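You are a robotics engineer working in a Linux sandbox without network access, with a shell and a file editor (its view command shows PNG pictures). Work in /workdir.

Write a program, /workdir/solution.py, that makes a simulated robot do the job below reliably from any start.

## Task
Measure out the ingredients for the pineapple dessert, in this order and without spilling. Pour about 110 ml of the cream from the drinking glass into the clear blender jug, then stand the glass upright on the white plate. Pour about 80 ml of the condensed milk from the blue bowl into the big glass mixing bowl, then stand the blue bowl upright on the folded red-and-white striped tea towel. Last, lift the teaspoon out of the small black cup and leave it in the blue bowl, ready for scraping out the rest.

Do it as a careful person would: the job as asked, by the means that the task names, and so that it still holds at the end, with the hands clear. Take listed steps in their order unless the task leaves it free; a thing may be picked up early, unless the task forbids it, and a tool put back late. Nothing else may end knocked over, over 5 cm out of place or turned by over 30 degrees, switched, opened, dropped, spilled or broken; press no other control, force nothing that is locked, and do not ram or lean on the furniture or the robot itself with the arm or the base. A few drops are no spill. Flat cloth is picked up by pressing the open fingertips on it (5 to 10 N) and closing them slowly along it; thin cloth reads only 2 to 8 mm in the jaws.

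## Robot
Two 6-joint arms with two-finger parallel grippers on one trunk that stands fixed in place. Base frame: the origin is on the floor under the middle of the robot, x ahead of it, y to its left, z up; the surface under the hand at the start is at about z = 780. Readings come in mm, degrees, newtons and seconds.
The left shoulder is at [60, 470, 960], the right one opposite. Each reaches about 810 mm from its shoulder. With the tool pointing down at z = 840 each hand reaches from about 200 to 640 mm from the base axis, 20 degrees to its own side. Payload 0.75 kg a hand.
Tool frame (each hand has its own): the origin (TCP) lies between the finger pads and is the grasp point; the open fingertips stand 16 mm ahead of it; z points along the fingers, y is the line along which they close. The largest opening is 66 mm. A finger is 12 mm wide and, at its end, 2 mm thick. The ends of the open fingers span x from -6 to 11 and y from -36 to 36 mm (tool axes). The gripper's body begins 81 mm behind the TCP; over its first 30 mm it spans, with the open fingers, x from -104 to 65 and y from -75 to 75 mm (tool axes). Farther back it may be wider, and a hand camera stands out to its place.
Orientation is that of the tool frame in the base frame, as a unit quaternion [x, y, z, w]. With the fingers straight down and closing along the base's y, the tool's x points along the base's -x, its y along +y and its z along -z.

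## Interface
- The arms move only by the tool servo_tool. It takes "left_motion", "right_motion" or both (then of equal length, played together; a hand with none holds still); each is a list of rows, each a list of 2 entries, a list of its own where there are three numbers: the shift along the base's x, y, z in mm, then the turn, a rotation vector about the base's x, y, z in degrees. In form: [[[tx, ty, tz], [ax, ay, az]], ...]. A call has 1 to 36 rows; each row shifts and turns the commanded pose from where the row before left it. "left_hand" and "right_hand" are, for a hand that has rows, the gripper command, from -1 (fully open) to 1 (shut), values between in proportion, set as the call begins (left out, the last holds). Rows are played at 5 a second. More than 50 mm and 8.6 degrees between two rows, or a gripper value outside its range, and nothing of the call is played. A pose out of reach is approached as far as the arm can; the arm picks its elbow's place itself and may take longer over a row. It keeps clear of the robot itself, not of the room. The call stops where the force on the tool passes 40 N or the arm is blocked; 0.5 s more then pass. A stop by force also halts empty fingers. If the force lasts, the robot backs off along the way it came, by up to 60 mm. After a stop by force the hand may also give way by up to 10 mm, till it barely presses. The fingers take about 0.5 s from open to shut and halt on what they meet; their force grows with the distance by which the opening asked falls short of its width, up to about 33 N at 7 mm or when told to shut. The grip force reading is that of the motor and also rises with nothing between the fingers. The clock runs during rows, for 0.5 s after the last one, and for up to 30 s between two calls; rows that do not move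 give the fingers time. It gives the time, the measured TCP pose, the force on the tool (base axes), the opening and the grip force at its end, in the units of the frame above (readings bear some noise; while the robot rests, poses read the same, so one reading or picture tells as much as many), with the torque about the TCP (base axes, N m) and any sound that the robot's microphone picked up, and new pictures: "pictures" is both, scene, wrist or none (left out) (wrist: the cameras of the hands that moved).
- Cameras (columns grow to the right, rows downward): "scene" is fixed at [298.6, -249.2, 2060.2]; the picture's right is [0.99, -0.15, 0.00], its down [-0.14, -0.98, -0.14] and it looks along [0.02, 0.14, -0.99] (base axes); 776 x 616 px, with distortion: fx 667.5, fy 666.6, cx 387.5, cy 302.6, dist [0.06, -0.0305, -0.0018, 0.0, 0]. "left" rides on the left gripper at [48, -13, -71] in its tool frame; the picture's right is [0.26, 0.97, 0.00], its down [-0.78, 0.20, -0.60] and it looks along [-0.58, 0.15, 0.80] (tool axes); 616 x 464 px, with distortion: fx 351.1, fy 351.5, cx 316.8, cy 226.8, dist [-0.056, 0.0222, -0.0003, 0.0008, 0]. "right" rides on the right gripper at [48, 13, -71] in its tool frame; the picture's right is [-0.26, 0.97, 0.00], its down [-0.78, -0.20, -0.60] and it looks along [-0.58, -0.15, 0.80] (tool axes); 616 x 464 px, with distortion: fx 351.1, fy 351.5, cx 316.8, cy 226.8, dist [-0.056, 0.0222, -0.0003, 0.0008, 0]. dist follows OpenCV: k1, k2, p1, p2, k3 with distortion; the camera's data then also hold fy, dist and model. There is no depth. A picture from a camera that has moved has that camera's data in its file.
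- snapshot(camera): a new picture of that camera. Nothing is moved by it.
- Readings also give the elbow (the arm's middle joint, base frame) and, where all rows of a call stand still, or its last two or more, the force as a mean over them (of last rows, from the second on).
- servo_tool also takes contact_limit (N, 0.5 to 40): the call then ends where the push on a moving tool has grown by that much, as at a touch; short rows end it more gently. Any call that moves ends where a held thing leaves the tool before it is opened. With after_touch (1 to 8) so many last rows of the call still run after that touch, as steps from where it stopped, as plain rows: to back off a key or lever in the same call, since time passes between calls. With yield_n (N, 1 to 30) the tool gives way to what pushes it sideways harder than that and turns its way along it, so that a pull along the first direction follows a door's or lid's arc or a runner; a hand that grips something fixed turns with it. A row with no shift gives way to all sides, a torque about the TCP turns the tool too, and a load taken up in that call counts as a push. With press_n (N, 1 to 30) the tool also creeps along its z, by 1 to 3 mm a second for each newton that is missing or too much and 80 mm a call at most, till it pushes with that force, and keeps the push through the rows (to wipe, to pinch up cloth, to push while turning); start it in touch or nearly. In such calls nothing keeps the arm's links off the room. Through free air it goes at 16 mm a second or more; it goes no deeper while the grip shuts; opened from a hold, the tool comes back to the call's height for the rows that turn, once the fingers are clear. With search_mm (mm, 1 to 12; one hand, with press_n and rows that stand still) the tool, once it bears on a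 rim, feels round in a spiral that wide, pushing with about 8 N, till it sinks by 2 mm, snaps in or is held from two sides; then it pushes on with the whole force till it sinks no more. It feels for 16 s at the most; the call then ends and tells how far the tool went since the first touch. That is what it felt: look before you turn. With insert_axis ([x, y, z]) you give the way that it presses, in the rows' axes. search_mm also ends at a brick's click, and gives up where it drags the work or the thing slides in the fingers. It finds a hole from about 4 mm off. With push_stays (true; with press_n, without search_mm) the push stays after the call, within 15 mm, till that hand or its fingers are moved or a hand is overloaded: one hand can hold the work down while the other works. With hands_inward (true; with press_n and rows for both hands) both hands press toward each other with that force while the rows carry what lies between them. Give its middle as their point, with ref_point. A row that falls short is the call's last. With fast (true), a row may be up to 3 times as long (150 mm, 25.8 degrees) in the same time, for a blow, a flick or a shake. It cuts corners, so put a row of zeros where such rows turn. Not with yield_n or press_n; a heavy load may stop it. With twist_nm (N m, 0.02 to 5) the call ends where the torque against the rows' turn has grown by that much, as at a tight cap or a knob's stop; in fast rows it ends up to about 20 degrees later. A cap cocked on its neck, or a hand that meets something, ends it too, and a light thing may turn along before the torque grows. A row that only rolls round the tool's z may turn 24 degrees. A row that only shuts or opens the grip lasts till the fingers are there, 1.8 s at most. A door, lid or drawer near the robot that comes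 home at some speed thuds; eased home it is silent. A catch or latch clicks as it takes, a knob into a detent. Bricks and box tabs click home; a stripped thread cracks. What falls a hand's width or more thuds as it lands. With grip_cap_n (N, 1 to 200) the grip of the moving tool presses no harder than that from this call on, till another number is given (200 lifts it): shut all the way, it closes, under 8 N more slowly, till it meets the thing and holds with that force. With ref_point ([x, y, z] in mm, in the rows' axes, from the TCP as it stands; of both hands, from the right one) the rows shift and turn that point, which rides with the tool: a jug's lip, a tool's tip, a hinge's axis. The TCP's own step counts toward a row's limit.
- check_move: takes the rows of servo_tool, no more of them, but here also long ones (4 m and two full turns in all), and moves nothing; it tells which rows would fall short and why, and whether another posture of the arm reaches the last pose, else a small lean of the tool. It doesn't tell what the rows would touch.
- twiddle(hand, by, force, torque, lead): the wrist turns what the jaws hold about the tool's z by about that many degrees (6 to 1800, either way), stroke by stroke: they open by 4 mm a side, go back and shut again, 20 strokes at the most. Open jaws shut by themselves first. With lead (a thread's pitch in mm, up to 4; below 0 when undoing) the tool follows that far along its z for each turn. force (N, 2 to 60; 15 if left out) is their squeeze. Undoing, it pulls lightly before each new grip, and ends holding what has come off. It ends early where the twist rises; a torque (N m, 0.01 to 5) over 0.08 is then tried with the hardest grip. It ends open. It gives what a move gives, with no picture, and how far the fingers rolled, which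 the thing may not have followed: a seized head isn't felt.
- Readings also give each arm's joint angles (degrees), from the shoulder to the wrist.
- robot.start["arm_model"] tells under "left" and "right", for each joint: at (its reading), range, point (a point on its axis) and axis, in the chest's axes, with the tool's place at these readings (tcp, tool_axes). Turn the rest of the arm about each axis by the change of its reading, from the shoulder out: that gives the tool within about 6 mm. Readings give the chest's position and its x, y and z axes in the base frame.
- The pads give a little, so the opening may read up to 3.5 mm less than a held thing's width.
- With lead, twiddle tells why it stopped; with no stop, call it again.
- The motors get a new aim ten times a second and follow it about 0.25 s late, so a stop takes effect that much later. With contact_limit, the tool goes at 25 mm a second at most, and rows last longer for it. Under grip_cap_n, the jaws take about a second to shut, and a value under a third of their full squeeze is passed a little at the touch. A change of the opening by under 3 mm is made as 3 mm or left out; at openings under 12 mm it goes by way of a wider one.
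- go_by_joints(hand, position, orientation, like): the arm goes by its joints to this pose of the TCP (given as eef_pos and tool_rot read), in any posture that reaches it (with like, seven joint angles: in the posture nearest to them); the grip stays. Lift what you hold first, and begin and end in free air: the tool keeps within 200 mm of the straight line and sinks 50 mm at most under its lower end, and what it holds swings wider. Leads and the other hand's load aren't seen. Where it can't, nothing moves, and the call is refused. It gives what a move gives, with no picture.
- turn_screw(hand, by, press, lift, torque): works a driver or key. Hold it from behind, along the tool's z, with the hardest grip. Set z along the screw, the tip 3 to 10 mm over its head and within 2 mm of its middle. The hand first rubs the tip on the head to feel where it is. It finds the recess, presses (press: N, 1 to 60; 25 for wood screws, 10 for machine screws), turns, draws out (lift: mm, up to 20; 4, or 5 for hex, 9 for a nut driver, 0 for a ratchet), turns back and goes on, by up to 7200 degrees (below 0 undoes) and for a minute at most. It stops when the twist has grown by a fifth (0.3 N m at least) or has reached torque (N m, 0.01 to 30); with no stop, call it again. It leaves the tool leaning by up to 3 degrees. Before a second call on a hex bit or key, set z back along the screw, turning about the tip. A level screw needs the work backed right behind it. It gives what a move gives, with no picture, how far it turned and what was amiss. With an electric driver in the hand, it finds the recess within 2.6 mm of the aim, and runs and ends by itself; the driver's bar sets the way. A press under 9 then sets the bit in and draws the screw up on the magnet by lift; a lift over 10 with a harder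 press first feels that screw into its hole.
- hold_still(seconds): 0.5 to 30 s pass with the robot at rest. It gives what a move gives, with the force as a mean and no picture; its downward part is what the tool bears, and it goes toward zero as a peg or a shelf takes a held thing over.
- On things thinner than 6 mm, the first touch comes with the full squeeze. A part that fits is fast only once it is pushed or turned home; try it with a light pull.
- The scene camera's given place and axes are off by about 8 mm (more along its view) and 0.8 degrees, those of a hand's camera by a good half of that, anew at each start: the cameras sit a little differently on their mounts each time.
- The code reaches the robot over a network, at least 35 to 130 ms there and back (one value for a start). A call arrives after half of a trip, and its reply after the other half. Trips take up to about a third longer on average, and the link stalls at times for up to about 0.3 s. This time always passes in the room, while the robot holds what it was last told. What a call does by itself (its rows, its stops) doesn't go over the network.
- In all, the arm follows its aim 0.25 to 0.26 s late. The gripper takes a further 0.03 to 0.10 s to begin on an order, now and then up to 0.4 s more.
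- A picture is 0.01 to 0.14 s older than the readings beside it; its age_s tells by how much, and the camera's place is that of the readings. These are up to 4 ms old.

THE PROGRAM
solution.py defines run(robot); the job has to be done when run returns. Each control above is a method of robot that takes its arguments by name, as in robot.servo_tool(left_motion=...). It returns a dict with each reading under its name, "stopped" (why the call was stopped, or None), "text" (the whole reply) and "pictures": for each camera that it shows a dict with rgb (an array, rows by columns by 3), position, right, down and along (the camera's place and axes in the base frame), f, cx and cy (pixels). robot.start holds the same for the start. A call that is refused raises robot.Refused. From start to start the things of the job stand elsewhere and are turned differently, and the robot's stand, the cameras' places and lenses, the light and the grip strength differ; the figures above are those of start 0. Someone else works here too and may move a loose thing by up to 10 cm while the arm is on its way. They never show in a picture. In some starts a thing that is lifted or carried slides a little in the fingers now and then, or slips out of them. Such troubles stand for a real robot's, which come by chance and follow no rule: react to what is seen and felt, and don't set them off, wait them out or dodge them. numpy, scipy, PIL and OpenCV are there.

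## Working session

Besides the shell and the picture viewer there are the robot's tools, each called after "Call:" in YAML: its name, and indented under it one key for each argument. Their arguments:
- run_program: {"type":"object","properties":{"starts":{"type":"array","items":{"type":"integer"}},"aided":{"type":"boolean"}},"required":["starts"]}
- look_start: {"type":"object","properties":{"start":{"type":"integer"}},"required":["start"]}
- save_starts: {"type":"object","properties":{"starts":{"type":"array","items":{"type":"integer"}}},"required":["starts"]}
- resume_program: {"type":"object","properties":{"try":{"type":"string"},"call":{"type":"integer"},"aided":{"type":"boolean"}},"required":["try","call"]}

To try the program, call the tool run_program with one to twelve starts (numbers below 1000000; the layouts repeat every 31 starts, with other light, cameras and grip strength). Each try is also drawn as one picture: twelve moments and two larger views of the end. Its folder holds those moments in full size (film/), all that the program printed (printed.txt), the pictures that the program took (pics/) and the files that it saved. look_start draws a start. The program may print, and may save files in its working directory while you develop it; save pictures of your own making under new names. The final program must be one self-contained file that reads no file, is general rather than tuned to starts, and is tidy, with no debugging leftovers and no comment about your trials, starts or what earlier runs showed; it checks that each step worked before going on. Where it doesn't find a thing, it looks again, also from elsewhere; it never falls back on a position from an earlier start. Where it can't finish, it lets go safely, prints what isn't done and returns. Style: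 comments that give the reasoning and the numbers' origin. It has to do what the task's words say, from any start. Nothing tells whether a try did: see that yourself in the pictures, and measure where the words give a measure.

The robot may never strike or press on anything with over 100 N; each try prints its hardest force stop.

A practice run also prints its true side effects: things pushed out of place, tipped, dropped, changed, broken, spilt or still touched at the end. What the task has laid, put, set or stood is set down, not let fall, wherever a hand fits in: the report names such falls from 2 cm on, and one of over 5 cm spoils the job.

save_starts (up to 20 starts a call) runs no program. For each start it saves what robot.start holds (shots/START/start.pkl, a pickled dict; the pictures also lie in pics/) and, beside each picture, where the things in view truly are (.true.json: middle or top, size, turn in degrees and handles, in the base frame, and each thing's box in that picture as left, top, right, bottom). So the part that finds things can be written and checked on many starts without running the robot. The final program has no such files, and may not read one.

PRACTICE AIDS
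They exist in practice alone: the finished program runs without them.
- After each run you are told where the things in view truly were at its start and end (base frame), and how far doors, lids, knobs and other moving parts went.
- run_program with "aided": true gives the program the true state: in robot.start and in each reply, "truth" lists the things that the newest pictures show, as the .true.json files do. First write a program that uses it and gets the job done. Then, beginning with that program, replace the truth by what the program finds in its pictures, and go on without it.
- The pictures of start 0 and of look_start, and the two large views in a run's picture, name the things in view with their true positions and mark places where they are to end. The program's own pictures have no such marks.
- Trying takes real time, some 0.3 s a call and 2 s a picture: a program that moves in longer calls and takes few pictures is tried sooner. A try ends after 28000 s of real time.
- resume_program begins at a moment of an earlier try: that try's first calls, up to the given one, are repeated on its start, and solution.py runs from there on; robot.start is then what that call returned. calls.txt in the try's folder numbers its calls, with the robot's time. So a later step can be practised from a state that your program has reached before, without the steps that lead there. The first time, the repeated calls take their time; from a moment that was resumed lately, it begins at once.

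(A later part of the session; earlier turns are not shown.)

```bash
cd /workdir; cat dev/src/d_job.py
```

```text
class Hand:
    def __init__(self, robot, side):
        self.robot, self.side = robot, side
        self.note(robot.start)
        self.aim = self.reading
        self.lean = np.eye(4)
        self.mount = fit_mount(side, Camera(robot.start["pictures"][side]), self.width)
        self.held = None

    def note(self, reply):
        self.reading = pose(reply[self.side + "_eef_pos"], Rotation.from_quat(reply[self.side + "_tool_rot"]).as_matrix())
        self.width = reply[self.side + "_width"]
        self.push = reply[self.side + "_ft_force"][2]

    @property
    def at(self):
        return self.reading @ self.lean

    @property
    def up(self):
        return self.at[2, :3]

    def level_by(self, up):
        self.lean = turn_onto(up, self.reading[2, :3])

    def play(self, aims, opening=None, still=0):
        aims = list(aims)
        aims += (aims or [self.aim])[-1:] * still
        for first in range(0, len(aims), 36):
            part = aims[first : first + 36]
            rows = [np.array(step_between(a, b)).tolist() for a, b in zip([self.aim] + part, part)]
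            order = {self.side + "_motion": rows}
            if opening is not None:
                order[self.side + "_hand"] = 1 - opening / 33
            reply = self.robot.servo_tool(**order)
            self.note(reply)
            self.aim = self.reading if reply["stopped"] else part[-1]
            if reply["stopped"]:
                kind = Dropped if self.held is not None and self.width < 1 else Trouble
                raise kind(f"the {self.side} arm stopped: {reply['stopped']}")

    def follow(self, poses, **options):
        shift, rotation = step_between(self.at, self.aim @ self.lean)
        shift, rotation = unit(shift) * min(norm(shift), 40), unit(rotation) * min(norm(rotation), 9)
        aims = [stepped(T, shift, rotation) @ inv(self.lean) for T in poses]
        self.play(line(self.aim, aims[0], 35) + aims[1:], **options)

    def trace(self, poses, **options):
        shift, rotation = step_between(poses[0], self.at)
        self.follow([stepped(T, shift * s, rotation * s) for T, s in zip(poses[1:], 1 - eased(len(poses) - 1))], **options)

    def reach(self, goal, pace, within=2.0, **options):
        for _ in range(4):
            self.follow(line(self.at, goal, pace), still=1, **options)
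            shift, rotation = step_between(self.at, goal)
            if norm(shift) < within and norm(rotation) < within / 2:
                break

    def wait(self, seconds):
        self.note(self.robot.hold_still(seconds=seconds))

    def look(self):
        camera = Camera(self.robot.snapshot(camera=self.side)["pictures"][self.side]).placed(self.mount)
        camera.hide(finger_outlines(camera, self.width))
        return camera

    def bulk(self):
        balls = hand_balls(self.width)
        elbow = elbow_at(self.side, joints(self.side, self.reading))
        arm = np.vstack([np.linspace(apply(self.reading, -WRIST * Z), elbow, 8), np.linspace(elbow, SHOULDERS[self.side], 8)])
        load = np.empty((0, 3)) if self.held is None else apply(self.at, self.held)
        return np.vstack([apply(self.at, balls[:, :3]), arm]), np.r_[balls[:, 3], [45] * len(arm)], load


def raised(T, height):
    return pose(height * Z) @ T


def upright(place, z, yaw):
    return pose((*place[:2], z)) @ turn(Z, yaw)


def yaw_of(T):
    return np.arctan2(T[1, 0], T[0, 0]) * DEG


def squared(V):
    """A held vessel's pose in the tool frame, spun so that the fingers are at its -x."""
    x, y, _ = -inv(V)[:3, 3]
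    return V @ turn(Z, np.arctan2(y, x) * DEG)


class Job:
    def __init__(self, robot):
        self.robot = robot
        self.hands = {side: Hand(robot, side) for side in SHOULDERS}
        self.places = {}
        self.handle = None
        self.scene_error = np.zeros(3)
        self.in_hand = None

    def scene(self):
        camera = Camera(self.robot.snapshot(camera="scene")["pictures"]["scene"]).seen_from(pose(self.scene_error))
        for hand in self.hands.values():
            centres, radii, load = hand.bulk()
            camera.hide([camera.project(ring(r + 10, a=AROUND[::8]) + c) for c, r in zip(centres, radii)])
            if len(load):
                camera.hide([camera.project(load)])
        return camera

    def survey(self, things):
        camera, missing = self.scene(), []
        for thing in things:
            place, score = match(camera, thing.pattern, np.array([460, -60, thing.top]), (300, 580), 2, 0.8)
            log("survey", thing.name, place, score)
            if score < 0.5:
                missing.append(thing)
                continue
            self.places[thing.name] = place
            if thing is JUG:
                self.handle = jug_handle(camera, place)
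        return missing

    def obstacles(self, *left_out):
        solids = [(0, 0, 5000, 0, TABLE), (-1820, 0, 2000, 0, 835)]
        for thing in THINGS:
            if thing in left_out or thing.name not in self.places:
                continue
            place = self.places[thing.name]
            solids += [(*place[:2], *solid) for solid in thing.solids]
            if thing is JUG:
                solids += [(*(place + r * heading(self.handle))[:2], 16, foot, 1001) for r, foot in ((108, 880), (85, 860), (-70, 950))]
            if thing is CUP:
                solids.append((*place[:2], 60, 850, 890))
        return solids

    def travel(self, hand, goal, opening=None):
        start, goal = hand.aim, goal @ inv(hand.lean)
        ways = []
        for first in (0, 50, 100, 160):
            for last in (0, 50, 100, 160):
                A, B = raised(start, first), raised(goal, last)
                if all(norm(tool_at(hand.side, joints(hand.side, T))[:3, 3] - T[:3, 3]) < 1 and joints(hand.side, T)[4] < 126 for T, h in ((A, first), (B, last)) if h):
                    way = line(start, A, 35) + swing(hand.side, A, B) + line(B, goal, 35)
                    ways.append((min(clearance(hand.side, way[1:], self.obstacles(), 66), 60) - (first + last) / 20, way))
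        score, way = max(ways, key=lambda w: w[0])
        log("travel", score)
        hand.play(way, opening=opening, still=1)

    def park(self, hand):
        out = 1 if hand.side == "left" else -1
        self.travel(hand, tool_at(hand.side, [35 * out, -15, 95, 0, 100, 0]), opening=66)

    def best_yaw(self, vessel, poses_at, obstacles, load=None):
        score, yaw = max((merit(vessel.side, poses_at(yaw), obstacles, 33, load), yaw) for yaw in vessel.yaws)
        log("yaw", yaw, score)
        if score < 3:
            raise Trouble(f"no free way for the {vessel.thing.name}")
        return yaw

    def view_of(self, vessel, V):
        hand = self.hands[vessel.side]
        target = apply(hand.mount, vessel.look_from * unit(np.array([0.05 * vessel.grip_side * -1, -0.27, 1])))
        R = (V @ vessel.grip())[:3, :3]
        return pose(V[:3, 3] - R @ target, R)

    def sight_standing(self, vessel, V, reach, gauge):
        hand = self.hands[vessel.side]
        seen = sight_vessel(vessel, hand.look(), inv(hand.at) @ V, hand.up, True, ((self.level - 10, self.level + 10) if self.level else (0, 99)) if gauge else None)
        log("standing", seen)
        if seen.rim_share < 0.2:
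            raise Trouble(f"the {vessel.thing.name} is not where it was")
        if gauge and min(seen.rim_share, seen.pool_share) > 0.4:
            hand.level_by(seen.up)
        return pose(apply(hand.at, seen.V[:3, 3]), V[:3, :3]), seen

    def inspect(self, vessel, V):
        hand = self.hands[vessel.side]
        self.travel(hand, self.view_of(vessel, V), opening=66)
        for _ in range(3):
            V, seen = self.sight_standing(vessel, V, 130, True)
            if norm(step_between(hand.at, self.view_of(vessel, V))[0]) < 10:
                break
            hand.reach(self.view_of(vessel, V), 30, within=6)
        self.level = seen.level
        return V, vessel.volume(seen.level)

    def pick(self, vessel):
        hand, thing = self.hands[vessel.side], vessel.thing
        place = self.places[thing.name]

        def poses_at(yaw):
            V = upright(place, thing.top, yaw)
            return [V @ vessel.grip(), V @ vessel.grip(45), self.view_of(vessel, V), raised(V @ vessel.grip(), 150)]

        V = upright(place, thing.top, self.best_yaw(vessel, poses_at, self.obstacles(thing)))
        V, volume = self.inspect(vessel, V)
        error = (place - V[:3, 3]) * [1, 1, 0]
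        self.scene_error = self.scene_error + error
        self.places = {name: p - error for name, p in self.places.items()}
        place = V[:3, 3]
        V = upright(place, place[2], self.best_yaw(vessel, poses_at, self.obstacles(thing)))
        lifts = [55, 30, 0]
        for _ in range(12):
            hand.reach(V @ vessel.grip(lifts[0]), 20, within=2 if len(lifts) < 3 else 5, opening=33)
            V, seen = self.sight_standing(vessel, V, 130, len(lifts) == 3)
            miss = norm(step_between(hand.at, V @ vessel.grip(lifts[0]))[0])
            log("miss", lifts[0], miss, V[:3, 3])
            if miss > 12:
                hand.reach(hand.at @ inv(vessel.grip(lifts[0])) @ vessel.grip(55), 20, within=6)
                lifts = [55, 30, 0]
            elif lifts[0]:
                lifts.pop(0)
            elif miss < 2.5:
                break
        self.places[thing.name] = V[:3, 3]
        self.in_hand = inv(vessel.grip())
        hand.play([], opening=0, still=6)
        if hand.width < 1.5:
            raise Trouble(f"the fingers missed the {thing.name}")
        self.check_hold(vessel)
        return volume

    def check_hold(self, vessel, gauge=True, fallen=6):
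        hand = self.hands[vessel.side]
        seen = sight_vessel(vessel, hand.look(), self.in_hand, hand.up, False, (self.level - 6, self.level + fallen) if gauge else None)
        log("held", seen, vessel.volume(seen.level))
        if gauge and seen.rim_share > 0.2 and seen.pool_share > 0.25:
            self.in_hand = squared(seen.V)
        hand.held = apply(self.in_hand, vessel.outline())
        return seen

    def held_at(self, vessel):
        return self.hands[vessel.side].at @ self.in_hand

    def bring(self, vessel, V, pace=12, within=4.0):
        self.hands[vessel.side].reach(V @ inv(self.in_hand), pace, within)

    def carry(self, vessel, goal):
        hand, start = self.hands[vessel.side], self.held_at(vessel)
        start = upright(start[:3, 3], start[2, 3], yaw_of(start))
        obstacles, to_tool = self.obstacles(vessel.thing), inv(self.in_hand)
        best = (-np.inf,)
        for aside in [np.zeros(3)] + [r * heading(a) for r in (40, 90) for a in range(0, 360, 45)]:
            for share in (0, 0.5):
                for height in {max(start[2, 3], goal[2, 3]) + h for h in (0, 40)}:
                    via = upright(start[:3, 3] + aside, height, yaw_of(start) + share * (yaw_of(goal) - yaw_of(start)))
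                    corners = [via, upright(goal[:3, 3], height, yaw_of(goal)), goal]
                    way = [T @ to_tool for A, B in zip([start] + corners, corners) for T in line(A, B, 45)]
                    score = merit(vessel.side, way[1:], obstacles, 5, hand.held) - norm(aside) / 30 - height / 20
                    best = max(best, (score, corners, score + height / 20), key=lambda b: b[0])
        log("carry", best[2], [c[:3, 3] for c in best[1]])
        for corner in best[1]:
            self.bring(vessel, corner, 16, within=12)

    def lift(self, vessel):
        V = self.held_at(vessel)
        V = upright(V[:3, 3], V[2, 3] + 35, yaw_of(V))
        self.bring(vessel, V, 8, within=12)
        self.check_hold(vessel)
        self.bring(vessel, V, 8)
        self.check_hold(vessel)

    def pouring_pose(self, vessel, yaw, tilt):
        place = self.places[vessel.receiver.name]
        V = turn(Z, yaw + vessel.lip) @ turn(Y, tilt) @ pose(-vessel.rim * X) @ turn(Z, -vessel.lip)
        lowest = apply(V, vessel.outline())[:, 2].min()
        return pose(place - 5 * heading(yaw + vessel.lip) + (32 - lowest) * Z) @ V

    def tip(self, vessel, yaw, onset, tilt):
        hand = self.hands[vessel.side]

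        def sweep(start, end, pace, lift=0):
            n = int(abs(end - start) / pace * np.pi / 2) + 1
            hand.trace([raised(self.pouring_pose(vessel, yaw, start + (end - start) * s), lift * s) @ inv(self.in_hand) for s in np.r_[0, eased(n)]], still=1)

        def tilt_now():
            return angle(self.held_at(vessel)[:3, 2], Z)

        dry = min(onset, tilt) - 8
        sweep(0, dry, 3)
        self.bring(vessel, self.pouring_pose(vessel, yaw, dry), 6)
        sweep(dry, tilt - 2, 1)
        for _ in range(4):
            short = tilt - tilt_now()
            if short < 0.15:
                break
            V = self.held_at(vessel)
            lip = pose(apply(V, vessel.rim * heading(vessel.lip)))
            hand.follow([lip @ turn(unit(np.cross(Z, V[:3, 2])), short * s) @ inv(lip) @ hand.at for s in eased(3)], still=2)
        hand.wait(vessel.hold)
        reached = tilt_now()
        log("tipped", tilt, reached)
        self.check_hold(vessel, False)
        sweep(tilt, 0, 3, lift=15)
        self.bring(vessel, self.pouring_pose(vessel, yaw, 0), 8)
        return reached

    def pour(self, vessel, volume):
        hand = self.hands[vessel.side]
        end = vessel.tilt_keeping(volume - vessel.millilitres) + 4

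        def poses_at(yaw):
            return [self.pouring_pose(vessel, yaw, tilt) @ inv(self.in_hand) for tilt in np.linspace(0, end, 6)]

        yaw = self.best_yaw(vessel, poses_at, self.obstacles(vessel.thing))
        self.carry(vessel, self.pouring_pose(vessel, yaw, 0))
        self.bring(vessel, self.pouring_pose(vessel, yaw, 0), 8)
        self.check_hold(vessel)
        self.bring(vessel, self.pouring_pose(vessel, yaw, 0), 8, within=2)
        hand.wait(3)
        now = vessel.volume(self.check_hold(vessel).level)
        self.scene()
        log("volume standing", volume, "held", now)
        keep, offset = now - vessel.millilitres, 0
        for reserve in (3.5, 0.7, 0, 0, 0):
            if now - keep < 3:
                break
            reached = self.tip(vessel, yaw, vessel.tilt_keeping(now), vessel.tilt_keeping(keep) - reserve - offset)
            hand.wait(28)
            self.level = self.check_hold(vessel, fallen=45).level
            before, now = now, vessel.volume(self.level)
            offset = np.clip(vessel.tilt_keeping(now) - reached if before - now > 3 else offset - 2, -9, 9)
            log("stage", before, now, "short", now - keep, "offset", offset)

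    def set_down(self, vessel):
        hand = self.hands[vessel.side]
        place, top = self.places[vessel.stand.name], vessel.stand_z + vessel.height

        def poses_at(yaw):
            return [upright(place, top + h, yaw) @ inv(self.in_hand) for h in (0, 60, 150)] + [self.view_of(vessel, upright(place, top, yaw))]

        V = upright(place, top, self.best_yaw(vessel, poses_at, self.obstacles(vessel.thing, vessel.stand)))
        self.carry(vessel, raised(V, 60))
        self.scene()
        self.check_hold(vessel)
        self.bring(vessel, raised(V, 22), 8, within=3)
        self.check_hold(vessel)
        self.bring(vessel, raised(V, 15), 8, within=3)
        pushes = []
        for _ in range(24):
            hand.play([raised(hand.aim, -2.5)], still=1)
            pushes.append(hand.push)
            log("down", self.held_at(vessel)[2, 3] - top, hand.push, hand.aim[2, 3] - hand.reading[2, 3])
            if hand.push > max(min(pushes[-5:]) + 9, 12):
                break
        V = self.held_at(vessel)
        V = upright(V[:3, 3], V[2, 3], yaw_of(V))
        hand.held = None
        hand.play([], opening=20, still=4)
        hand.play([], opening=33, still=2)
        hand.reach(hand.at @ inv(vessel.grip()) @ vessel.grip(60), 10, within=12)
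        self.places[vessel.thing.name] = V[:3, 3]
        return self.inspect(vessel, V)[1]

    def measure_out(self, vessel):
        self.level = None
        self.survey(THINGS)
        volume = self.pick(vessel)
        self.lift(vessel)
        self.pour(vessel, volume)
        left = self.set_down(vessel)
        log("RESULT", vessel.thing.name, volume, left, volume - left)
        self.park(self.hands[vessel.side])


def run(robot):
    job = Job(robot)
    for hand in job.hands.values():
        job.park(hand)
    for vessel in (CREAM, MILK):
        job.measure_out(vessel)
```

View /workdir/start0/pics/000_scene.png

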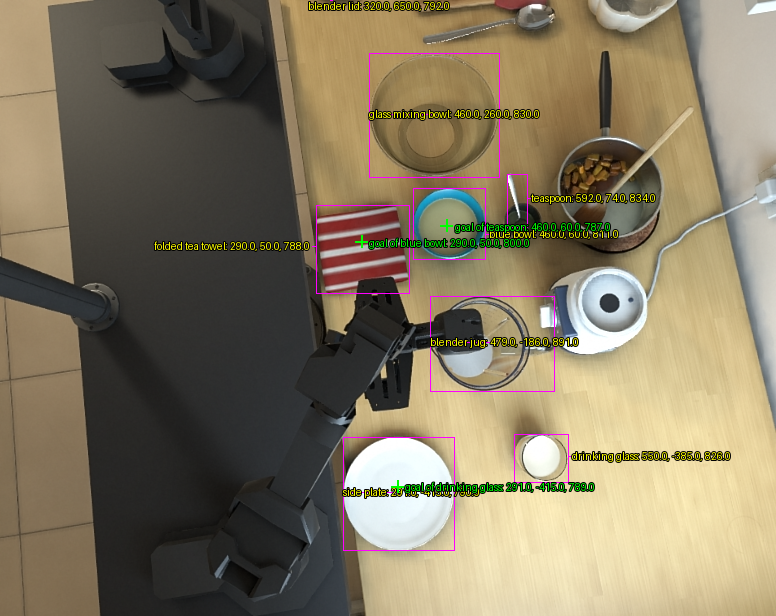

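```bash
cd /workdir; ls runs; ls runs/014_start4; cat runs/014_start4/printed.txt | cut -c1-220 | head -150; cat dev/util.py dev/v.py dev/tr.py
```

```text
003_start1
004_start1
005_start1
006_start1
007_start1
008_start1
009_start1
009_start2
010_start3
011_start3
012_start3
013_start3
014_start3
014_start4
015_start3
calls.txt
film
film.png
log.pkl
pics
printed.txt
solution.py
#1 travel 60.00
#2 travel 60.00
#4 survey drinking glass [ 560. -283.  872.] 0.82
#4 survey blender jug [ 364. -116. 1001.] 0.88
#4 survey white plate [ 275.5 -348.8  800. ] 1.00
#4 survey blue bowl [427.  92. 841.] 1.00
#4 survey mixing bowl [423.7 288.6 881. ] 0.79
#4 survey tea towel [258.3  80.9 798. ] 0.68
#4 survey black cup [562.   80.7 836. ] 0.90
#4 yaw 0 48.00
#4 travel 60.00
#7 standing p [-0.3 22.1 90.6] ax [ 31.    1.8 -48.1] lev 31.00 up [ 31.    1.8 -48.1] share 0.78 0.67
#9 standing p [-12.1 -15.2  89.1] ax [ 32.8   0.2 -46.9] lev 31.05 up [ 32.8   0.2 -46.9] share 0.92 0.61
#9 yaw -15 48.00
#12 standing p [-27.6  37.2  35.5] ax [ 33.    0.6 -46.9] lev 31.04 up [ 33.    0.6 -46.9] share 0.56 0.54
#12 miss 55 2.55 [ 591.  -278.2  873. ]
#17 standing p [-8.9 36.9 14.7] ax [ 32.7  -0.6 -47.1] lev 0.00 up [ 32.7  -0.6 -47.1] share 0.66 0.00
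#17 miss 30 2.80 [ 591.2 -277.8  873.7]
#20 standing p [ 6.5 37.  -8.8] ax [ 32.7  -2.3 -47. ] lev 0.00 up [ 32.7  -2.3 -47. ] share 0.34 0.00
#20 miss 0 1.26 [ 590.9 -277.3  874.2]
#22 held p [  5.7  33.4 -10.5] ax [ 35.    0.8 -45.3] lev 30.76 up [ 29.2  -2.8 -49.2] share 0.14 0.28 210.29
#25 held p [ 3.7 36.3 -5.5] ax [ 24.4   3.6 -51.7] lev 30.18 up [ 26.8  -1.1 -50.6] share 0.17 0.30 212.72
#27 held p [ 3.9 36.4 -5.9] ax [ 25.2   4.1 -51.3] lev 31.24 up [ 23.1  -2.3 -52.4] share 0.18 0.32 208.32
#27 yaw -5 48.00
#27 carry 38.19 [[ 591.2 -277.  1125. ] [ 358.   -88.2 1125. ] [ 358.   -88.2 1125. ]]
#35 held p [ 3.7 36.4 -5.5] ax [ 24.9   3.6 -51.5] lev 31.19 up [ 33.7  -0.5 -46.3] share 0.17 0.40 208.51
#38 held p [ 6.2 37.6 -8.6] ax [ 32.7   6.4 -46.6] lev 25.17 up [ 30.   12.  -47.3] share 0.17 0.37 233.56
#39 volume standing 209.08 held 233.56
#45 tipped 52.12 52.28
#46 held p [ 1.5 34.5 -2.3] ax [  8.6   2.3 -56.6] lev 0.00 up [  8.6   2.3 -56.6] share 0.15 0.00 341.22
#50 held p [ 4.1 36.4 -5.9] ax [ 25.5   3.4 -51.2] lev 54.28 up [ 32.6   1.7 -47.1] share 0.17 0.36 114.88
#50 stage 233.56 114.88 short -8.68 offset 4.82
#50 yaw 25 48.00
#50 carry 35.37 [[ 356.2  -90.5 1128.6] [ 307.  -342.5 1128.6] [ 307.  -342.5  941. ]]
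#55 held p [ 5.7 35.1  0.3] ax [ 31.9  -6.8 -47.1] lev 78.84 up [ 31.8   1.1 -47.6] share 0.16 0.02 19.50
#57 held p [ 3.6 36.2 -0.3] ax [ 19.9   1.  -53.7] lev 57.16 up [ 33.2   0.8 -46.7] share 0.12 0.23 103.48
#59 down 13.29 9.00 -5.00
#60 down 12.77 16.10 -6.90
#61 down 12.29 21.70 -8.90
#64 travel 57.50
#66 standing p [ -2.6 -12.2 114.1] ax [ 31.5  -1.7 -47.9] lev 56.99 up [ 31.5  -1.7 -47.9] share 0.91 0.39
#68 standing p [ -9.2 -14.1  92.1] ax [ 31.8  -1.1 -47.6] lev 57.13 up [ 31.8  -1.1 -47.6] share 0.93 0.41
#71 standing p [ -4.4 -16.  111.5] ax [ 32.9   0.1 -46.9] lev 56.15 up [ 32.9   0.1 -46.9] share 0.92 0.33
#74 standing p [-54.9   8.4 156.7] ax [ 32.9  -0.9 -46.9] lev 58.35 up [ 32.9  -0.9 -46.9] share 0.92 0.55
#77 standing p [  4.1 -46.1  94.9] ax [ 33.4   0.7 -46.5] lev 55.31 up [ 33.4   0.7 -46.5] share 0.69 0.39
#80 standing p [ 32.  -14.5  84.8] ax [ 36.8   0.6 -43.9] lev 47.37 up [ 36.8   0.6 -43.9] share 0.47 0.26
#80 RESULT drinking glass 209.08 103.62 105.46
#80 travel 57.50
#82 survey drinking glass [ 296. -330.  872.] 0.41
#82 survey blender jug [ 396. -110. 1001.] 0.85
#82 survey white plate [ 306.9 -342.2  800. ] 1.00
#82 survey blue bowl [458.4  98.6 841. ] 1.00
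#82 survey mixing bowl [454.8 294.7 881. ] 0.79
#82 survey tea towel [289.6  87.2 798. ] 0.69
#82 survey black cup [593.2  86.5 836. ] 0.90
#82 yaw -40 24.42
#82 travel 51.49
#85 standing p [-38.1  -9.3 167.7] ax [ 30.8  20.8 -43.6] lev 20.92 up [ 30.8  20.8 -43.6] share 0.93 0.86
#85 yaw -40 24.42
#87 standing p [-29.5  55.3  53. ] ax [ 31.2  18.9 -44.2] lev 21.19 up [ 31.2  18.9 -44.2] share 0.58 0.52
#87 miss 55 8.73 [454.2 114.4 838.3]
#90 standing p [-22.3  59.6  31.1] ax [ 31.   19.5 -44.1] lev 0.00 up [ 31.   19.5 -44.1] share 0.54 0.00
#90 miss 30 1.14 [454.6 115.2 837.9]
#93 standing p [-4.9 61.4  6.4] ax [ 30.9  18.7 -44.4] lev 0.00 up [ 30.9  18.7 -44.4] share 0.50 0.00
#93 miss 0 1.33 [454.8 115.5 837.8]
#95 held p [-3.8 58.6  7.6] ax [ 31.   18.5 -44.5] lev 20.12 up [ 31.4  19.9 -43.6] share 0.46 0.28 235.10
#98 held p [-4.2 58.5  8.1] ax [ 30.4  19.3 -44.5] lev 17.88 up [ 32.   20.9 -42.7] share 0.45 0.22 256.97
#100 held p [-4.1 59.6 10.6] ax [ 30.6  18.9 -44.6] lev 19.97 up [ 31.8  19.9 -43.3] share 0.44 0.28 236.53
#100 yaw -30 48.00
#100 carry 37.37 [[430.9  87.8 974. ] [391.7 340.8 974. ] [391.7 340.8 974. ]]
#106 held p [-4.2 59.4 10.1] ax [ 30.6  19.2 -44.4] lev 18.54 up [ 31.8  21.  -42.8] share 0.44 0.30 250.53
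#109 held p [-4.3 58.9  9.3] ax [ 30.5  19.3 -44.5] lev 20.84 up [ 31.3  18.9 -44.1] share 0.43 0.39 228.26
#110 volume standing 227.45 held 228.26
#115 tipped 24.45 24.74
#116 held p [-4.2 59.3  9.6] ax [ 30.7  19.2 -44.4] lev 0.00 up [ 30.7  19.2 -44.4] share 0.38 0.00 456.69
#120 held p [-4.2 58.1  9.9] ax [ 27.8  20.  -46. ] lev 24.03 up [ 30.5  21.  -43.7] share 0.43 0.38 198.72
#120 stage 228.26 198.72 short 50.46 offset -2.23
#126 tipped 29.49 29.73
#127 held p [-3.9 58.7 10.6] ax [ 28.1  19.7 -45.9] lev 0.00 up [ 28.1  19.7 -45.9] share 0.36 0.00 456.69
#131 held p [-4.2 57.7  9.5] ax [ 27.6  19.9 -46.1] lev 27.38 up [ 27.8  21.3 -45.3] share 0.42 0.38 169.59
#131 stage 198.72 169.59 short 21.33 offset -4.12
#136 tipped 32.08 32.21
#137 held p [-3.7 59.8 13.1] ax [ 28.1  19.1 -46.1] lev 0.00 up [ 28.1  19.1 -46.1] share 0.37 0.00 456.69
#141 held p [-3.6 58.9 13. ] ax [ 25.8  19.8 -47.2] lev 29.42 up [ 27.9  21.4 -45.2] share 0.44 0.35 152.79
#141 stage 169.59 152.79 short 4.53 offset -4.75
#146 tipped 32.71 32.93
#147 held p [-3.3 59.2 13.2] ax [ 25.9  19.5 -47.2] lev 0.00 up [ 25.9  19.5 -47.2] share 0.38 0.00 456.69
#151 held p [-3.2 60.  14.9] ax [ 26.   19.4 -47.2] lev 31.48 up [ 26.7  20.8 -46.2] share 0.43 0.35 136.56
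#151 stage 152.79 136.56 short -11.70 offset -3.65
#151 yaw -60 44.39
#151 carry 47.91 [[ 392.3  342.  1012.7] [ 288.4   97.6 1012.7] [288.4  97.6 919. ]]
#156 held p [-3.4 58.8 12.5] ax [ 25.7  20.1 -47.1] lev 31.37 up [ 26.   21.5 -46.3] share 0.44 0.35 137.38
#158 held p [-3.4 59.3 13.6] ax [ 25.7  19.8 -47.2] lev 31.43 up [ 25.8  21.7 -46.3] share 0.43 0.33 136.89
#160 down 11.68 5.40 0.20
#161 down 9.17 4.40 0.30
#162 down 6.57 5.50 0.40
#163 down 4.27 4.70 0.20
#164 down 1.59 5.10 0.40
#165 down -1.11 4.90 0.50
#166 down -2.90 4.80 -0.10
#167 down -4.05 5.50 -1.20
#168 down -5.49 7.00 -2.10
#169 down -5.39 13.50 -4.40
#170 down -4.92 15.80 -7.00
#174 travel 59.79
#176 standing p [-44.9   7.5 165.2] ax [ 30.2  19.9 -44.5] lev 31.09 up [ 30.2  19.9 -44.5] share 0.97 0.75
#178 standing p [-44.   -1.2 165.8] ax [ 31.1  19.6 -43.9] lev 31.00 up [ 31.1  19.6 -43.9] share 0.93 0.78
#181 standing p [-42.    6.4 159.8] ax [ 31.6  18.6 -44. ] lev 31.05 up [ 31.6  18.6 -44. ] share 0.93 0.76
#184 standing p [-67.9  -1.5 233.1] ax [ 31.   19.4 -44.1] lev 30.94 up [ 31.   19.4 -44.1] share 0.99 0.74
#187 standing p [-62.7  14.5 136.5] ax [ 30.2  20.2 -44.3] lev 31.16 up [ 30.2  20.2 -44.3] share 0.95 0.73
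#190 standing p [-16.3   5.  132.7] ax [ 30.8  20.3 -43.8] lev 31.35 up [ 30.8  20.3 -43.8] share 0.71 0.75
#190 RESULT blue bowl 227.45 140.24 87.22
#190 travel 60.00
import glob,pickle,json,sys,time
exec(''.join(open(f).read() for f in sorted(glob.glob('/workdir/dev/src/[a-y]_*.py'))))
np.set_printoptions(precision=1,suppress=True,linewidth=220)
def log(*a): pass
def rundir(k): return sorted(glob.glob(f'/workdir/runs/{k}*' if '_' not in k else f'/workdir/runs/{k}'))[0]
def unpic(p): return dict(p,rgb=cv2.imdecode(p['rgb'],1))
class Shot: pass
def shots(k):
    LOG,NOTES=pickle.load(open(rundir(k)+'/log.pkl','rb')); st=LOG[0]['reply']
    M={s:fit_mount(s,Camera(unpic(st['pictures'][s])),st[s+'_width']) for s in('left','right')}; out=[]; last=st
    for i,e in enumerate(LOG):
        r=e['reply']
        if 'time_s' in r: last=r
        for c,p in r['pictures'].items():
            s=Shot(); s.i=i+1; s.side=c; s.where=e['where']; s.pic=p; s.t=last['time_s']; s.last=last; s.truth={t['name']:t for t in r.get('truth',[])}
            s.notes=[n[1:] for n in NOTES if n[0]==i+1]
            if c!='scene':
                s.T=pose(last[c+'_eef_pos'],Rotation.from_quat(last[c+'_tool_rot']).as_matrix()); s.width=last[c+'_width']; s.M=M[c]
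            out.append(s)
    return out
def camof(s,hide=True):
    c=Camera(unpic(s.pic))
    if s.side=='scene': return c
    c=c.placed(s.M)
    if hide: c.hide(finger_outlines(c,s.width))
    return c
def draw(cam,curves=(),sc=1,text=''):
    im=cv2.resize(np.nan_to_num(cam.rgb,nan=60).astype(np.uint8),None,fx=sc,fy=sc,interpolation=cv2.INTER_CUBIC)
    cols=[(255,0,0),(0,255,0),(255,0,255),(255,255,0),(0,0,255)]
    for i,c in enumerate(curves):
        uv=cam.project(c) if c.shape[-1]==3 else c
        for u,v in uv:
            if np.isfinite(u) and abs(u)<5000 and abs(v)<5000: cv2.circle(im,(int(round((u+.5)*sc-.5)),int(round((v+.5)*sc-.5))),1,cols[i%5],-1)
    cv2.putText(im,text,(5,im.shape[0]-10),0,.7,(255,255,0),2)
    return im
def sheet(f,ims,n,sc=1):
    h,w=ims[0].shape[:2]
    ims=[cv2.resize(i,(int(w*sc),int(h*sc)),interpolation=cv2.INTER_AREA if sc<1 else cv2.INTER_CUBIC) for i in ims]
    while len(ims)%n: ims.append(ims[0]*0)
    cv2.imwrite(f,np.vstack([np.hstack(ims[i:i+n]) for i in range(0,len(ims),n)])[...,::-1],[cv2.IMWRITE_JPEG_QUALITY,92])
def overlay(s,v,d,hide=False,sc=1):
    c=camof(s,hide).seen_from(d['V']); u=d['up']@d['V'][:3,:3]
    return draw(c,[ring(v.rim,0,AROUND[::2])]+([v.shore(d['level'],-u[:2]/u[2],AROUND[::2])] if d['level'] else []),sc,'#%d %.1f'%(s.i,d['level']))
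from util import *
k=sys.argv[1]; want=[int(a) for a in sys.argv[2].split(',')] if len(sys.argv)>2 and sys.argv[2]!='all' else None
ims=[]
for s in shots(k):
    if s.side=='scene' or (want and s.i not in want): continue
    v=CREAM if s.side=='right' else MILK
    ds=[n[1][0] for n in s.notes if n[0] in('standing','held')]
    if ds: ims.append(overlay(s,v,ds[0]))
    elif want: ims.append(draw(camof(s,False),text='#%d'%s.i))
n=int(sys.argv[3]) if len(sys.argv)>3 else 2
sheet('s.jpg',ims,n,float(sys.argv[4]) if len(sys.argv)>4 else 1)
print(len(ims))
from util import *
LOG,NOTES=pickle.load(open(rundir(sys.argv[1])+'/log.pkl','rb')); side=sys.argv[2]; a,b=map(int,sys.argv[3].split('-'))
aim=None
for i,e in enumerate(LOG):
    r=e['reply']
    if 'time_s' not in r: continue
    T=pose(r[side+'_eef_pos'],Rotation.from_quat(r[side+'_tool_rot']).as_matrix())
    if aim is None: aim=T
    for sh,ro in e['kw'].get(side+'_motion',[]): aim=stepped(aim,np.array(sh),np.array(ro))
    if r.get('stopped'): aim=T
    if a<=i+1<=b: print(i+1,'%.1f'%r['time_s'],e['where'][:22].ljust(22),T[:3,3],'aim-',*step_between(T,aim),'F',np.array(r[side+'_ft_force']),'w',r[side+'_width'],r[side+'_gripper_force'],'STOP'*bool(r.get('stopped')))
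```

View /workdir/runs/014_start4/film.png

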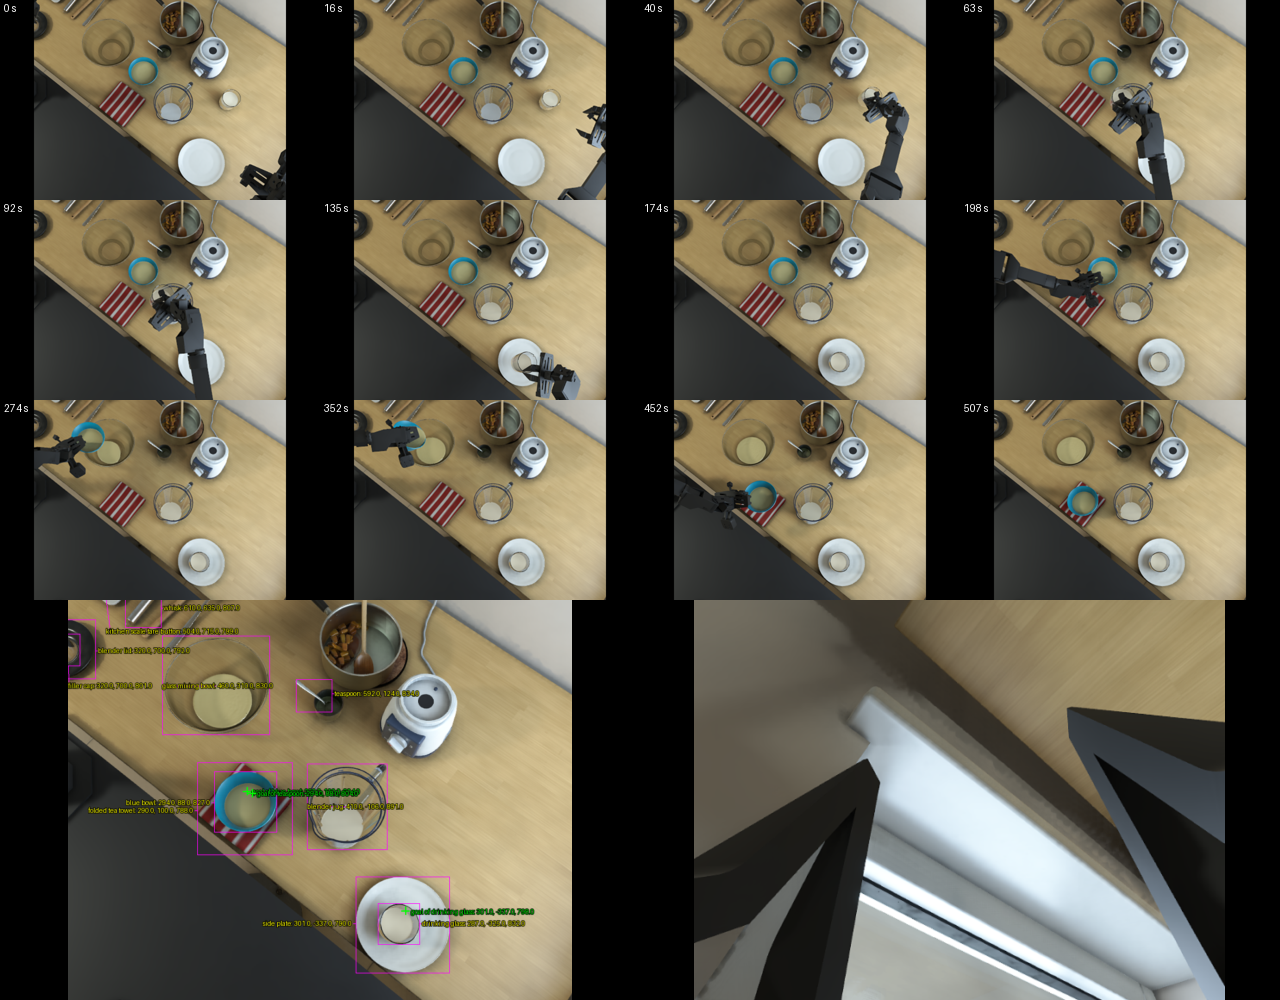

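```bash
cd /workdir; cat dev/t14.py dev/t15.py; cat shots/0/pics/*scene.true.json | head -c 5000; ls shots/0 shots/0/pics
```

```text
from util import *
def lay(n):
    T={t['name']:t for t in json.load(open(f'/workdir/shots/{n}/pics/000_scene.true.json'))['things']}
    j=Job.__new__(Job); c=lambda k:np.array(T[k]['centre'])
    h=np.array(T['blender jug']['handles'][0])-c('blender jug'); j.handle=np.arctan2(h[1],h[0])*DEG; ax=c('blender jug')-28*heading(j.handle)
    ax=c('blender jug')
    j.places={'blender jug':ax,'white plate':c('side plate'),'mixing bowl':c('glass mixing bowl'),'tea towel':c('folded tea towel'),'blue bowl':c('blue bowl'),'black cup':c('teaspoon')+[6,-29,0],'drinking glass':c('drinking glass')}
    return j,T
def spoon_frame(p,yaw,slope):  # z from handle end toward tip, x = upper face
    return pose(p)@turn(Z,yaw)@turn(Y,-slope)@pose(R=np.column_stack([Z,Y,-X]))
if __name__=='__main__':
  print(spoon_frame([0,0,0],0,45))
  res={}
  for n in range(31):
    j,T=lay(n); cup=j.places['black cup']; E=np.array(T['teaspoon']['centre'])+55*(heading(105)+Z)/2**.5
    ob=j.obstacles(CUP,BOWL,GLASS)+[(*cup[:2],35,780,836),(cup[0]+142,cup[1]+85,108,780,900),(cup[0]+97,cup[1]-186,95,780,935),(*j.places['tea towel'][:2],67,780,858)]
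    for flip in (0,180):
      for pitch in range(0,61,10):
        for roll in range(-30,31,10):
            G=turn(Z,roll)@turn(Y,-pitch)@turn(Z,flip)
            P=spoon_frame(E,105,45)@G
            m=merit('left',[P,P@pose(-60*Z),pose((-10,10,40))@P,pose((-30,20,90))@P],ob,26)
            tw=j.places['tea towel']; ob2=j.obstacles(BOWL,GLASS,TOWEL)
            m2=max((merit('left',[pose((0,0,h))@spoon_frame(tw*[1,1,0]+85*heading(y)+[0,0,876],y,36)@turn(Y,-pitch)@turn(Z,flip) for h in(0,70)],ob2,26),y) for y in range(0,360,15))
            res.setdefault((flip,pitch,roll),[]).append((m,*m2))
  for k,v in sorted(res.items(),key=lambda kv:-min(a[0] for a in kv[1]))[:14]:
    v=np.array(v); print(k,v.min(0),v.max(0))
from t14 import *
for n in (0,4,[n for n in range(31) if lay(n)[0].places['black cup'][0]>640][0]):
    j,T=lay(n); cup=j.places['black cup']; E=np.array(T['teaspoon']['centre'])+55*(heading(105)+Z)/2**.5
    ob=dict(mix=[(*j.places['mixing bowl'][:2],115,830,881)],cup=[(*cup[:2],35,780,836)],pan=[(cup[0]+142,cup[1]+85,108,780,900)])
    print(n,cup,j.places['mixing bowl'])
    for flip,pitch,roll in((0,0,0),(0,10,0),(0,20,0),(0,30,0),(0,20,20),(0,30,20),(0,40,20),(0,40,30),(180,20,0),(180,20,20),(180,30,20)):
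        P=spoon_frame(E,105,45)@turn(Z,roll)@turn(Y,-pitch)@turn(Z,flip); Ps=[P,P@pose(-60*Z),pose((-10,10,40))@P,pose((-30,20,90))@P]
        print(flip,pitch,roll,{k:round(clearance('left',Ps,o,26)) for k,o in ob.items()},[round(joint_room('left',[p])) for p in Ps],P[:3,2],joints('left',P))
{"time_s": 0.0, "things": [{"name": "drinking glass", "centre": [550.0, -385.0, 826.0], "size": [79.0, 79.0, 92.0], "yaw": -105.0, "tilt": 0, "foot_top_z": [780.0, 872.0], "box": [514, 434, 568, 482]}, {"name": "blender jug", "centre": [479.0, -186.0, 891.0], "size": [207.0, 150.0, 221.0], "yaw": 170.0, "tilt": 0, "foot_top_z": [780.0, 1001.0], "handles": [[568.0, -202.0, 935.0]], "box": [430, 296, 554, 391]}, {"name": "side plate", "centre": [291.0, -415.0, 790.0], "size": [200.0, 197.0, 20.0], "yaw": 78.0, "tilt": 0, "foot_top_z": [780.0, 800.0], "box": [343, 437, 454, 550]}, {"name": "blue bowl", "centre": [460.0, 60.0, 811.0], "size": [134.0, 132.0, 61.0], "yaw": -90.0, "tilt": 0, "foot_top_z": [780.0, 841.0], "box": [413, 188, 485, 259]}, {"name": "glass mixing bowl", "centre": [460.0, 260.0, 830.0], "size": [230.0, 230.0, 101.0], "yaw": -90.0, "tilt": 0, "foot_top_z": [780.0, 881.0], "box": [369, 53, 499, 177]}, {"name": "folded tea towel", "centre": [290.0, 50.0, 788.0], "size": [158.0, 164.0, 17.0], "yaw": -90.0, "tilt": 0, "foot_top_z": [779.0, 797.0], "box": [316, 205, 409, 293]}, {"name": "teaspoon", "centre": [592.0, 74.0, 834.0], "size": [140.0, 29.0, 14.0], "yaw": -75.0, "tilt": 45, "foot_top_z": [778.0, 889.0], "handles": [[588.0, 87.0, 847.0]], "box": [507, 174, 527, 227]}, {"name": "filler cap", "centre": [320.0, 650.0, 801.0], "size": [74.0, 74.0, 41.0], "yaw": -90.0, "tilt": 0, "foot_top_z": [781.0, 822.0]}, {"name": "blender lid", "centre": [320.0, 650.0, 792.0],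 "size": [158.0, 154.0, 24.0], "yaw": -90.0, "tilt": 0, "foot_top_z": [780.0, 803.0], "box": [308, -13, 357, -4]}]}shots/0:
pics
start.pkl

shots/0/pics:
000_left.json
000_left.png
000_left.true.json
000_right.json
000_right.png
000_right.true.json
000_scene.json
000_scene.png
000_scene.true.json
```

```bash
cd /workdir; ls -la --time-style=full-iso runs/014_start3 runs/014_start4 runs/009_start1 runs/009_start2 runs/013_start3 | grep -v '^total'; ls -la --time-style=full-iso runs/014_start4/pics | head -20; head -60 runs/014_start4/calls.txt
```

```text
runs/009_start1:
drwxr-xr-x  4 agent agent     4096 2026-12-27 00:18:21.924106130 +0000 .
drwxr-xr-x 17 agent agent     4096 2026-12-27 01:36:50.552278226 +0000 ..
-rw-r--r--  1 agent agent      450 1970-01-01 00:00:00.000000000 +0000 calls.txt
drwxr-xr-x  2 agent agent     4096 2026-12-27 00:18:21.916106130 +0000 film
-rw-r--r--  1 agent agent  1143868 1970-01-01 00:00:00.000000000 +0000 film.png
-rw-r--r--  1 agent agent 16977852 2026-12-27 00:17:58.704105281 +0000 log.pkl
drwxr-xr-x  2 agent agent     4096 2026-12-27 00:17:58.673139988 +0000 pics
-rw-r--r--  1 agent agent     3495 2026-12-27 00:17:58.696105281 +0000 printed.txt
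-rw-r--r--  1 agent agent     5841 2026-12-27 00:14:17.043841748 +0000 solution.py

runs/009_start2:
drwxr-xr-x  4 agent agent     4096 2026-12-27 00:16:33.688102174 +0000 .
drwxr-xr-x 17 agent agent     4096 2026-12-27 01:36:50.552278226 +0000 ..
-rw-r--r--  1 agent agent      450 1970-01-01 00:00:00.000000000 +0000 calls.txt
drwxr-xr-x  2 agent agent     4096 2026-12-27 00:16:33.680102174 +0000 film
-rw-r--r--  1 agent agent  1057850 1970-01-01 00:00:00.000000000 +0000 film.png
-rw-r--r--  1 agent agent 16978638 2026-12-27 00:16:23.308101795 +0000 log.pkl
drwxr-xr-x  2 agent agent     4096 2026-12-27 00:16:23.270188835 +0000 pics
-rw-r--r--  1 agent agent     3440 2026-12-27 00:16:23.296101794 +0000 printed.txt
-rw-r--r--  1 agent agent     5841 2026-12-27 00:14:17.236693867 +0000 solution.py

runs/013_start3:
drwxr-xr-x  4 agent agent     4096 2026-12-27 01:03:13.940204521 +0000 .
drwxr-xr-x 17 agent agent     4096 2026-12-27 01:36:50.552278226 +0000 ..
-rw-r--r--  1 agent agent     2565 1970-01-01 00:00:00.000000000 +0000 calls.txt
drwxr-xr-x  2 agent agent     4096 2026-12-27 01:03:13.928204521 +0000 film
-rw-r--r--  1 agent agent  1157774 1970-01-01 00:00:00.000000000 +0000 film.png
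-rw-r--r--  1 agent agent 12707044 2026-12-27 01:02:50.744203673 +0000 log.pkl
drwxr-xr-x  2 agent agent     4096 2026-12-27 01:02:50.335152123 +0000 pics
-rw-r--r--  1 agent agent     5098 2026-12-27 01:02:50.736203673 +0000 printed.txt
-rw-r--r--  1 agent agent    37726 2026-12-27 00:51:45.659789570 +0000 solution.py

runs/014_start3:
drwxr-xr-x  4 agent agent    4096 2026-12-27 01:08:47.920216728 +0000 .
drwxr-xr-x 17 agent agent    4096 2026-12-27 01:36:50.552278226 +0000 ..
-rw-r--r--  1 agent agent     537 1970-01-01 00:00:00.000000000 +0000 calls.txt
drwxr-xr-x  2 agent agent    4096 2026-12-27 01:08:47.904216727 +0000 film
-rw-r--r--  1 agent agent 1050816 1970-01-01 00:00:00.000000000 +0000 film.png
-rw-r--r--  1 agent agent 4439897 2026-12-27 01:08:33.988216218 +0000 log.pkl
drwxr-xr-x  2 agent agent    4096 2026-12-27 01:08:25.888262852 +0000 pics
-rw-r--r--  1 agent agent    2997 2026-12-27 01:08:33.984216218 +0000 printed.txt
-rw-r--r--  1 agent agent   38693 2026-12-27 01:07:46.464755162 +0000 solution.py

runs/014_start4:
drwxr-xr-x  4 agent agent     4096 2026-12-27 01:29:41.480262544 +0000 .
drwxr-xr-x 17 agent agent     4096 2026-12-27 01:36:50.552278226 +0000 ..
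-rw-r--r--  1 agent agent     4133 1970-01-01 00:00:00.000000000 +0000 calls.txt
drwxr-xr-x  2 agent agent     4096 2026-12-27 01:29:41.460262544 +0000 film
-rw-r--r--  1 agent agent  1270226 1970-01-01 00:00:00.000000000 +0000 film.png
-rw-r--r--  1 agent agent 20123991 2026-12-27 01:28:50.872260695 +0000 log.pkl
drwxr-xr-x  2 agent agent     4096 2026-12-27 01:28:25.112460633 +0000 pics
-rw-r--r--  1 agent agent     7221 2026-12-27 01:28:25.512259768 +0000 printed.txt
-rw-r--r--  1 agent agent    38693 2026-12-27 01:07:46.930879104 +0000 solution.py
total 19024
drwxr-xr-x 2 agent agent   4096 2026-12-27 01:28:25.112460633 +0000 .
drwxr-xr-x 4 agent agent   4096 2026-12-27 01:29:41.480262544 +0000 ..
-rw-r--r-- 1 agent agent    272 1970-01-01 00:00:00.000000000 +0000 000_left.json
-rw-r--r-- 1 agent agent 351973 1970-01-01 00:00:00.000000000 +0000 000_left.png
-rw-r--r-- 1 agent agent    276 1970-01-01 00:00:00.000000000 +0000 000_right.json
-rw-r--r-- 1 agent agent 294214 1970-01-01 00:00:00.000000000 +0000 000_right.png
-rw-r--r-- 1 agent agent    271 1970-01-01 00:00:00.000000000 +0000 000_scene.json
-rw-r--r-- 1 agent agent 633417 1970-01-01 00:00:00.000000000 +0000 000_scene.png
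-rw-r--r-- 1 agent agent    271 1970-01-01 00:00:00.000000000 +0000 004_scene.json
-rw-r--r-- 1 agent agent 626352 1970-01-01 00:00:00.000000000 +0000 004_scene.png
-rw-r--r-- 1 agent agent    280 1970-01-01 00:00:00.000000000 +0000 008_right.json
-rw-r--r-- 1 agent agent 285710 1970-01-01 00:00:00.000000000 +0000 008_right.png
-rw-r--r-- 1 agent agent    278 1970-01-01 00:00:00.000000000 +0000 010_right.json
-rw-r--r-- 1 agent agent 285836 1970-01-01 00:00:00.000000000 +0000 010_right.png
-rw-r--r-- 1 agent agent    279 1970-01-01 00:00:00.000000000 +0000 014_right.json
-rw-r--r-- 1 agent agent 296143 1970-01-01 00:00:00.000000000 +0000 014_right.png
-rw-r--r-- 1 agent agent    276 1970-01-01 00:00:00.000000000 +0000 020_right.json
-rw-r--r-- 1 agent agent 297499 1970-01-01 00:00:00.000000000 +0000 020_right.png
-rw-r--r-- 1 agent agent    278 1970-01-01 00:00:00.000000000 +0000 023_right.json
1 3.4 s servo_tool
2 6.4 s servo_tool
3 6.5 s snapshot
4 15.8 s servo_tool
5 18.6 s servo_tool
6 18.7 s snapshot
7 20.4 s servo_tool
8 20.4 s snapshot
9 23.1 s servo_tool
10 24.3 s servo_tool
11 24.4 s snapshot
12 26.0 s servo_tool
13 27.2 s servo_tool
14 28.1 s servo_tool
15 29.1 s servo_tool
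16 29.2 s snapshot
17 30.9 s servo_tool
18 31.9 s servo_tool
19 32.0 s snapshot
20 34.3 s servo_tool
21 34.4 s snapshot
22 36.8 s servo_tool
23 38.8 s servo_tool
24 38.8 s snapshot
25 40.0 s servo_tool
26 40.1 s snapshot
27 45.8 s servo_tool
28 47.1 s servo_tool
29 48.3 s servo_tool
30 55.1 s servo_tool
31 56.3 s servo_tool
32 57.3 s servo_tool
33 58.3 s servo_tool
34 58.3 s snapshot
35 59.5 s servo_tool
36 63.1 s hold_still
37 63.1 s snapshot
38 63.4 s snapshot
39 67.0 s servo_tool
40 68.4 s servo_tool
41 76.2 s servo_tool
42 77.4 s servo_tool
43 78.9 s servo_tool
44 85.5 s hold_still
45 85.6 s snapshot
46 92.1 s servo_tool
47 93.6 s servo_tool
48 122.2 s hold_still
49 122.3 s snapshot
50 123.7 s servo_tool
51 129.9 s servo_tool
52 134.7 s servo_tool
53 134.7 s snapshot
54 134.8 s snapshot
55 137.8 s servo_tool
56 137.9 s snapshot
57 139.2 s servo_tool
58 140.2 s servo_tool
59 141.2 s servo_tool
60 142.2 s servo_tool
```

```bash
cd /workdir/dev; python3 v.py 014_start4 38,55,109,156 2 1
```

```text
4
```

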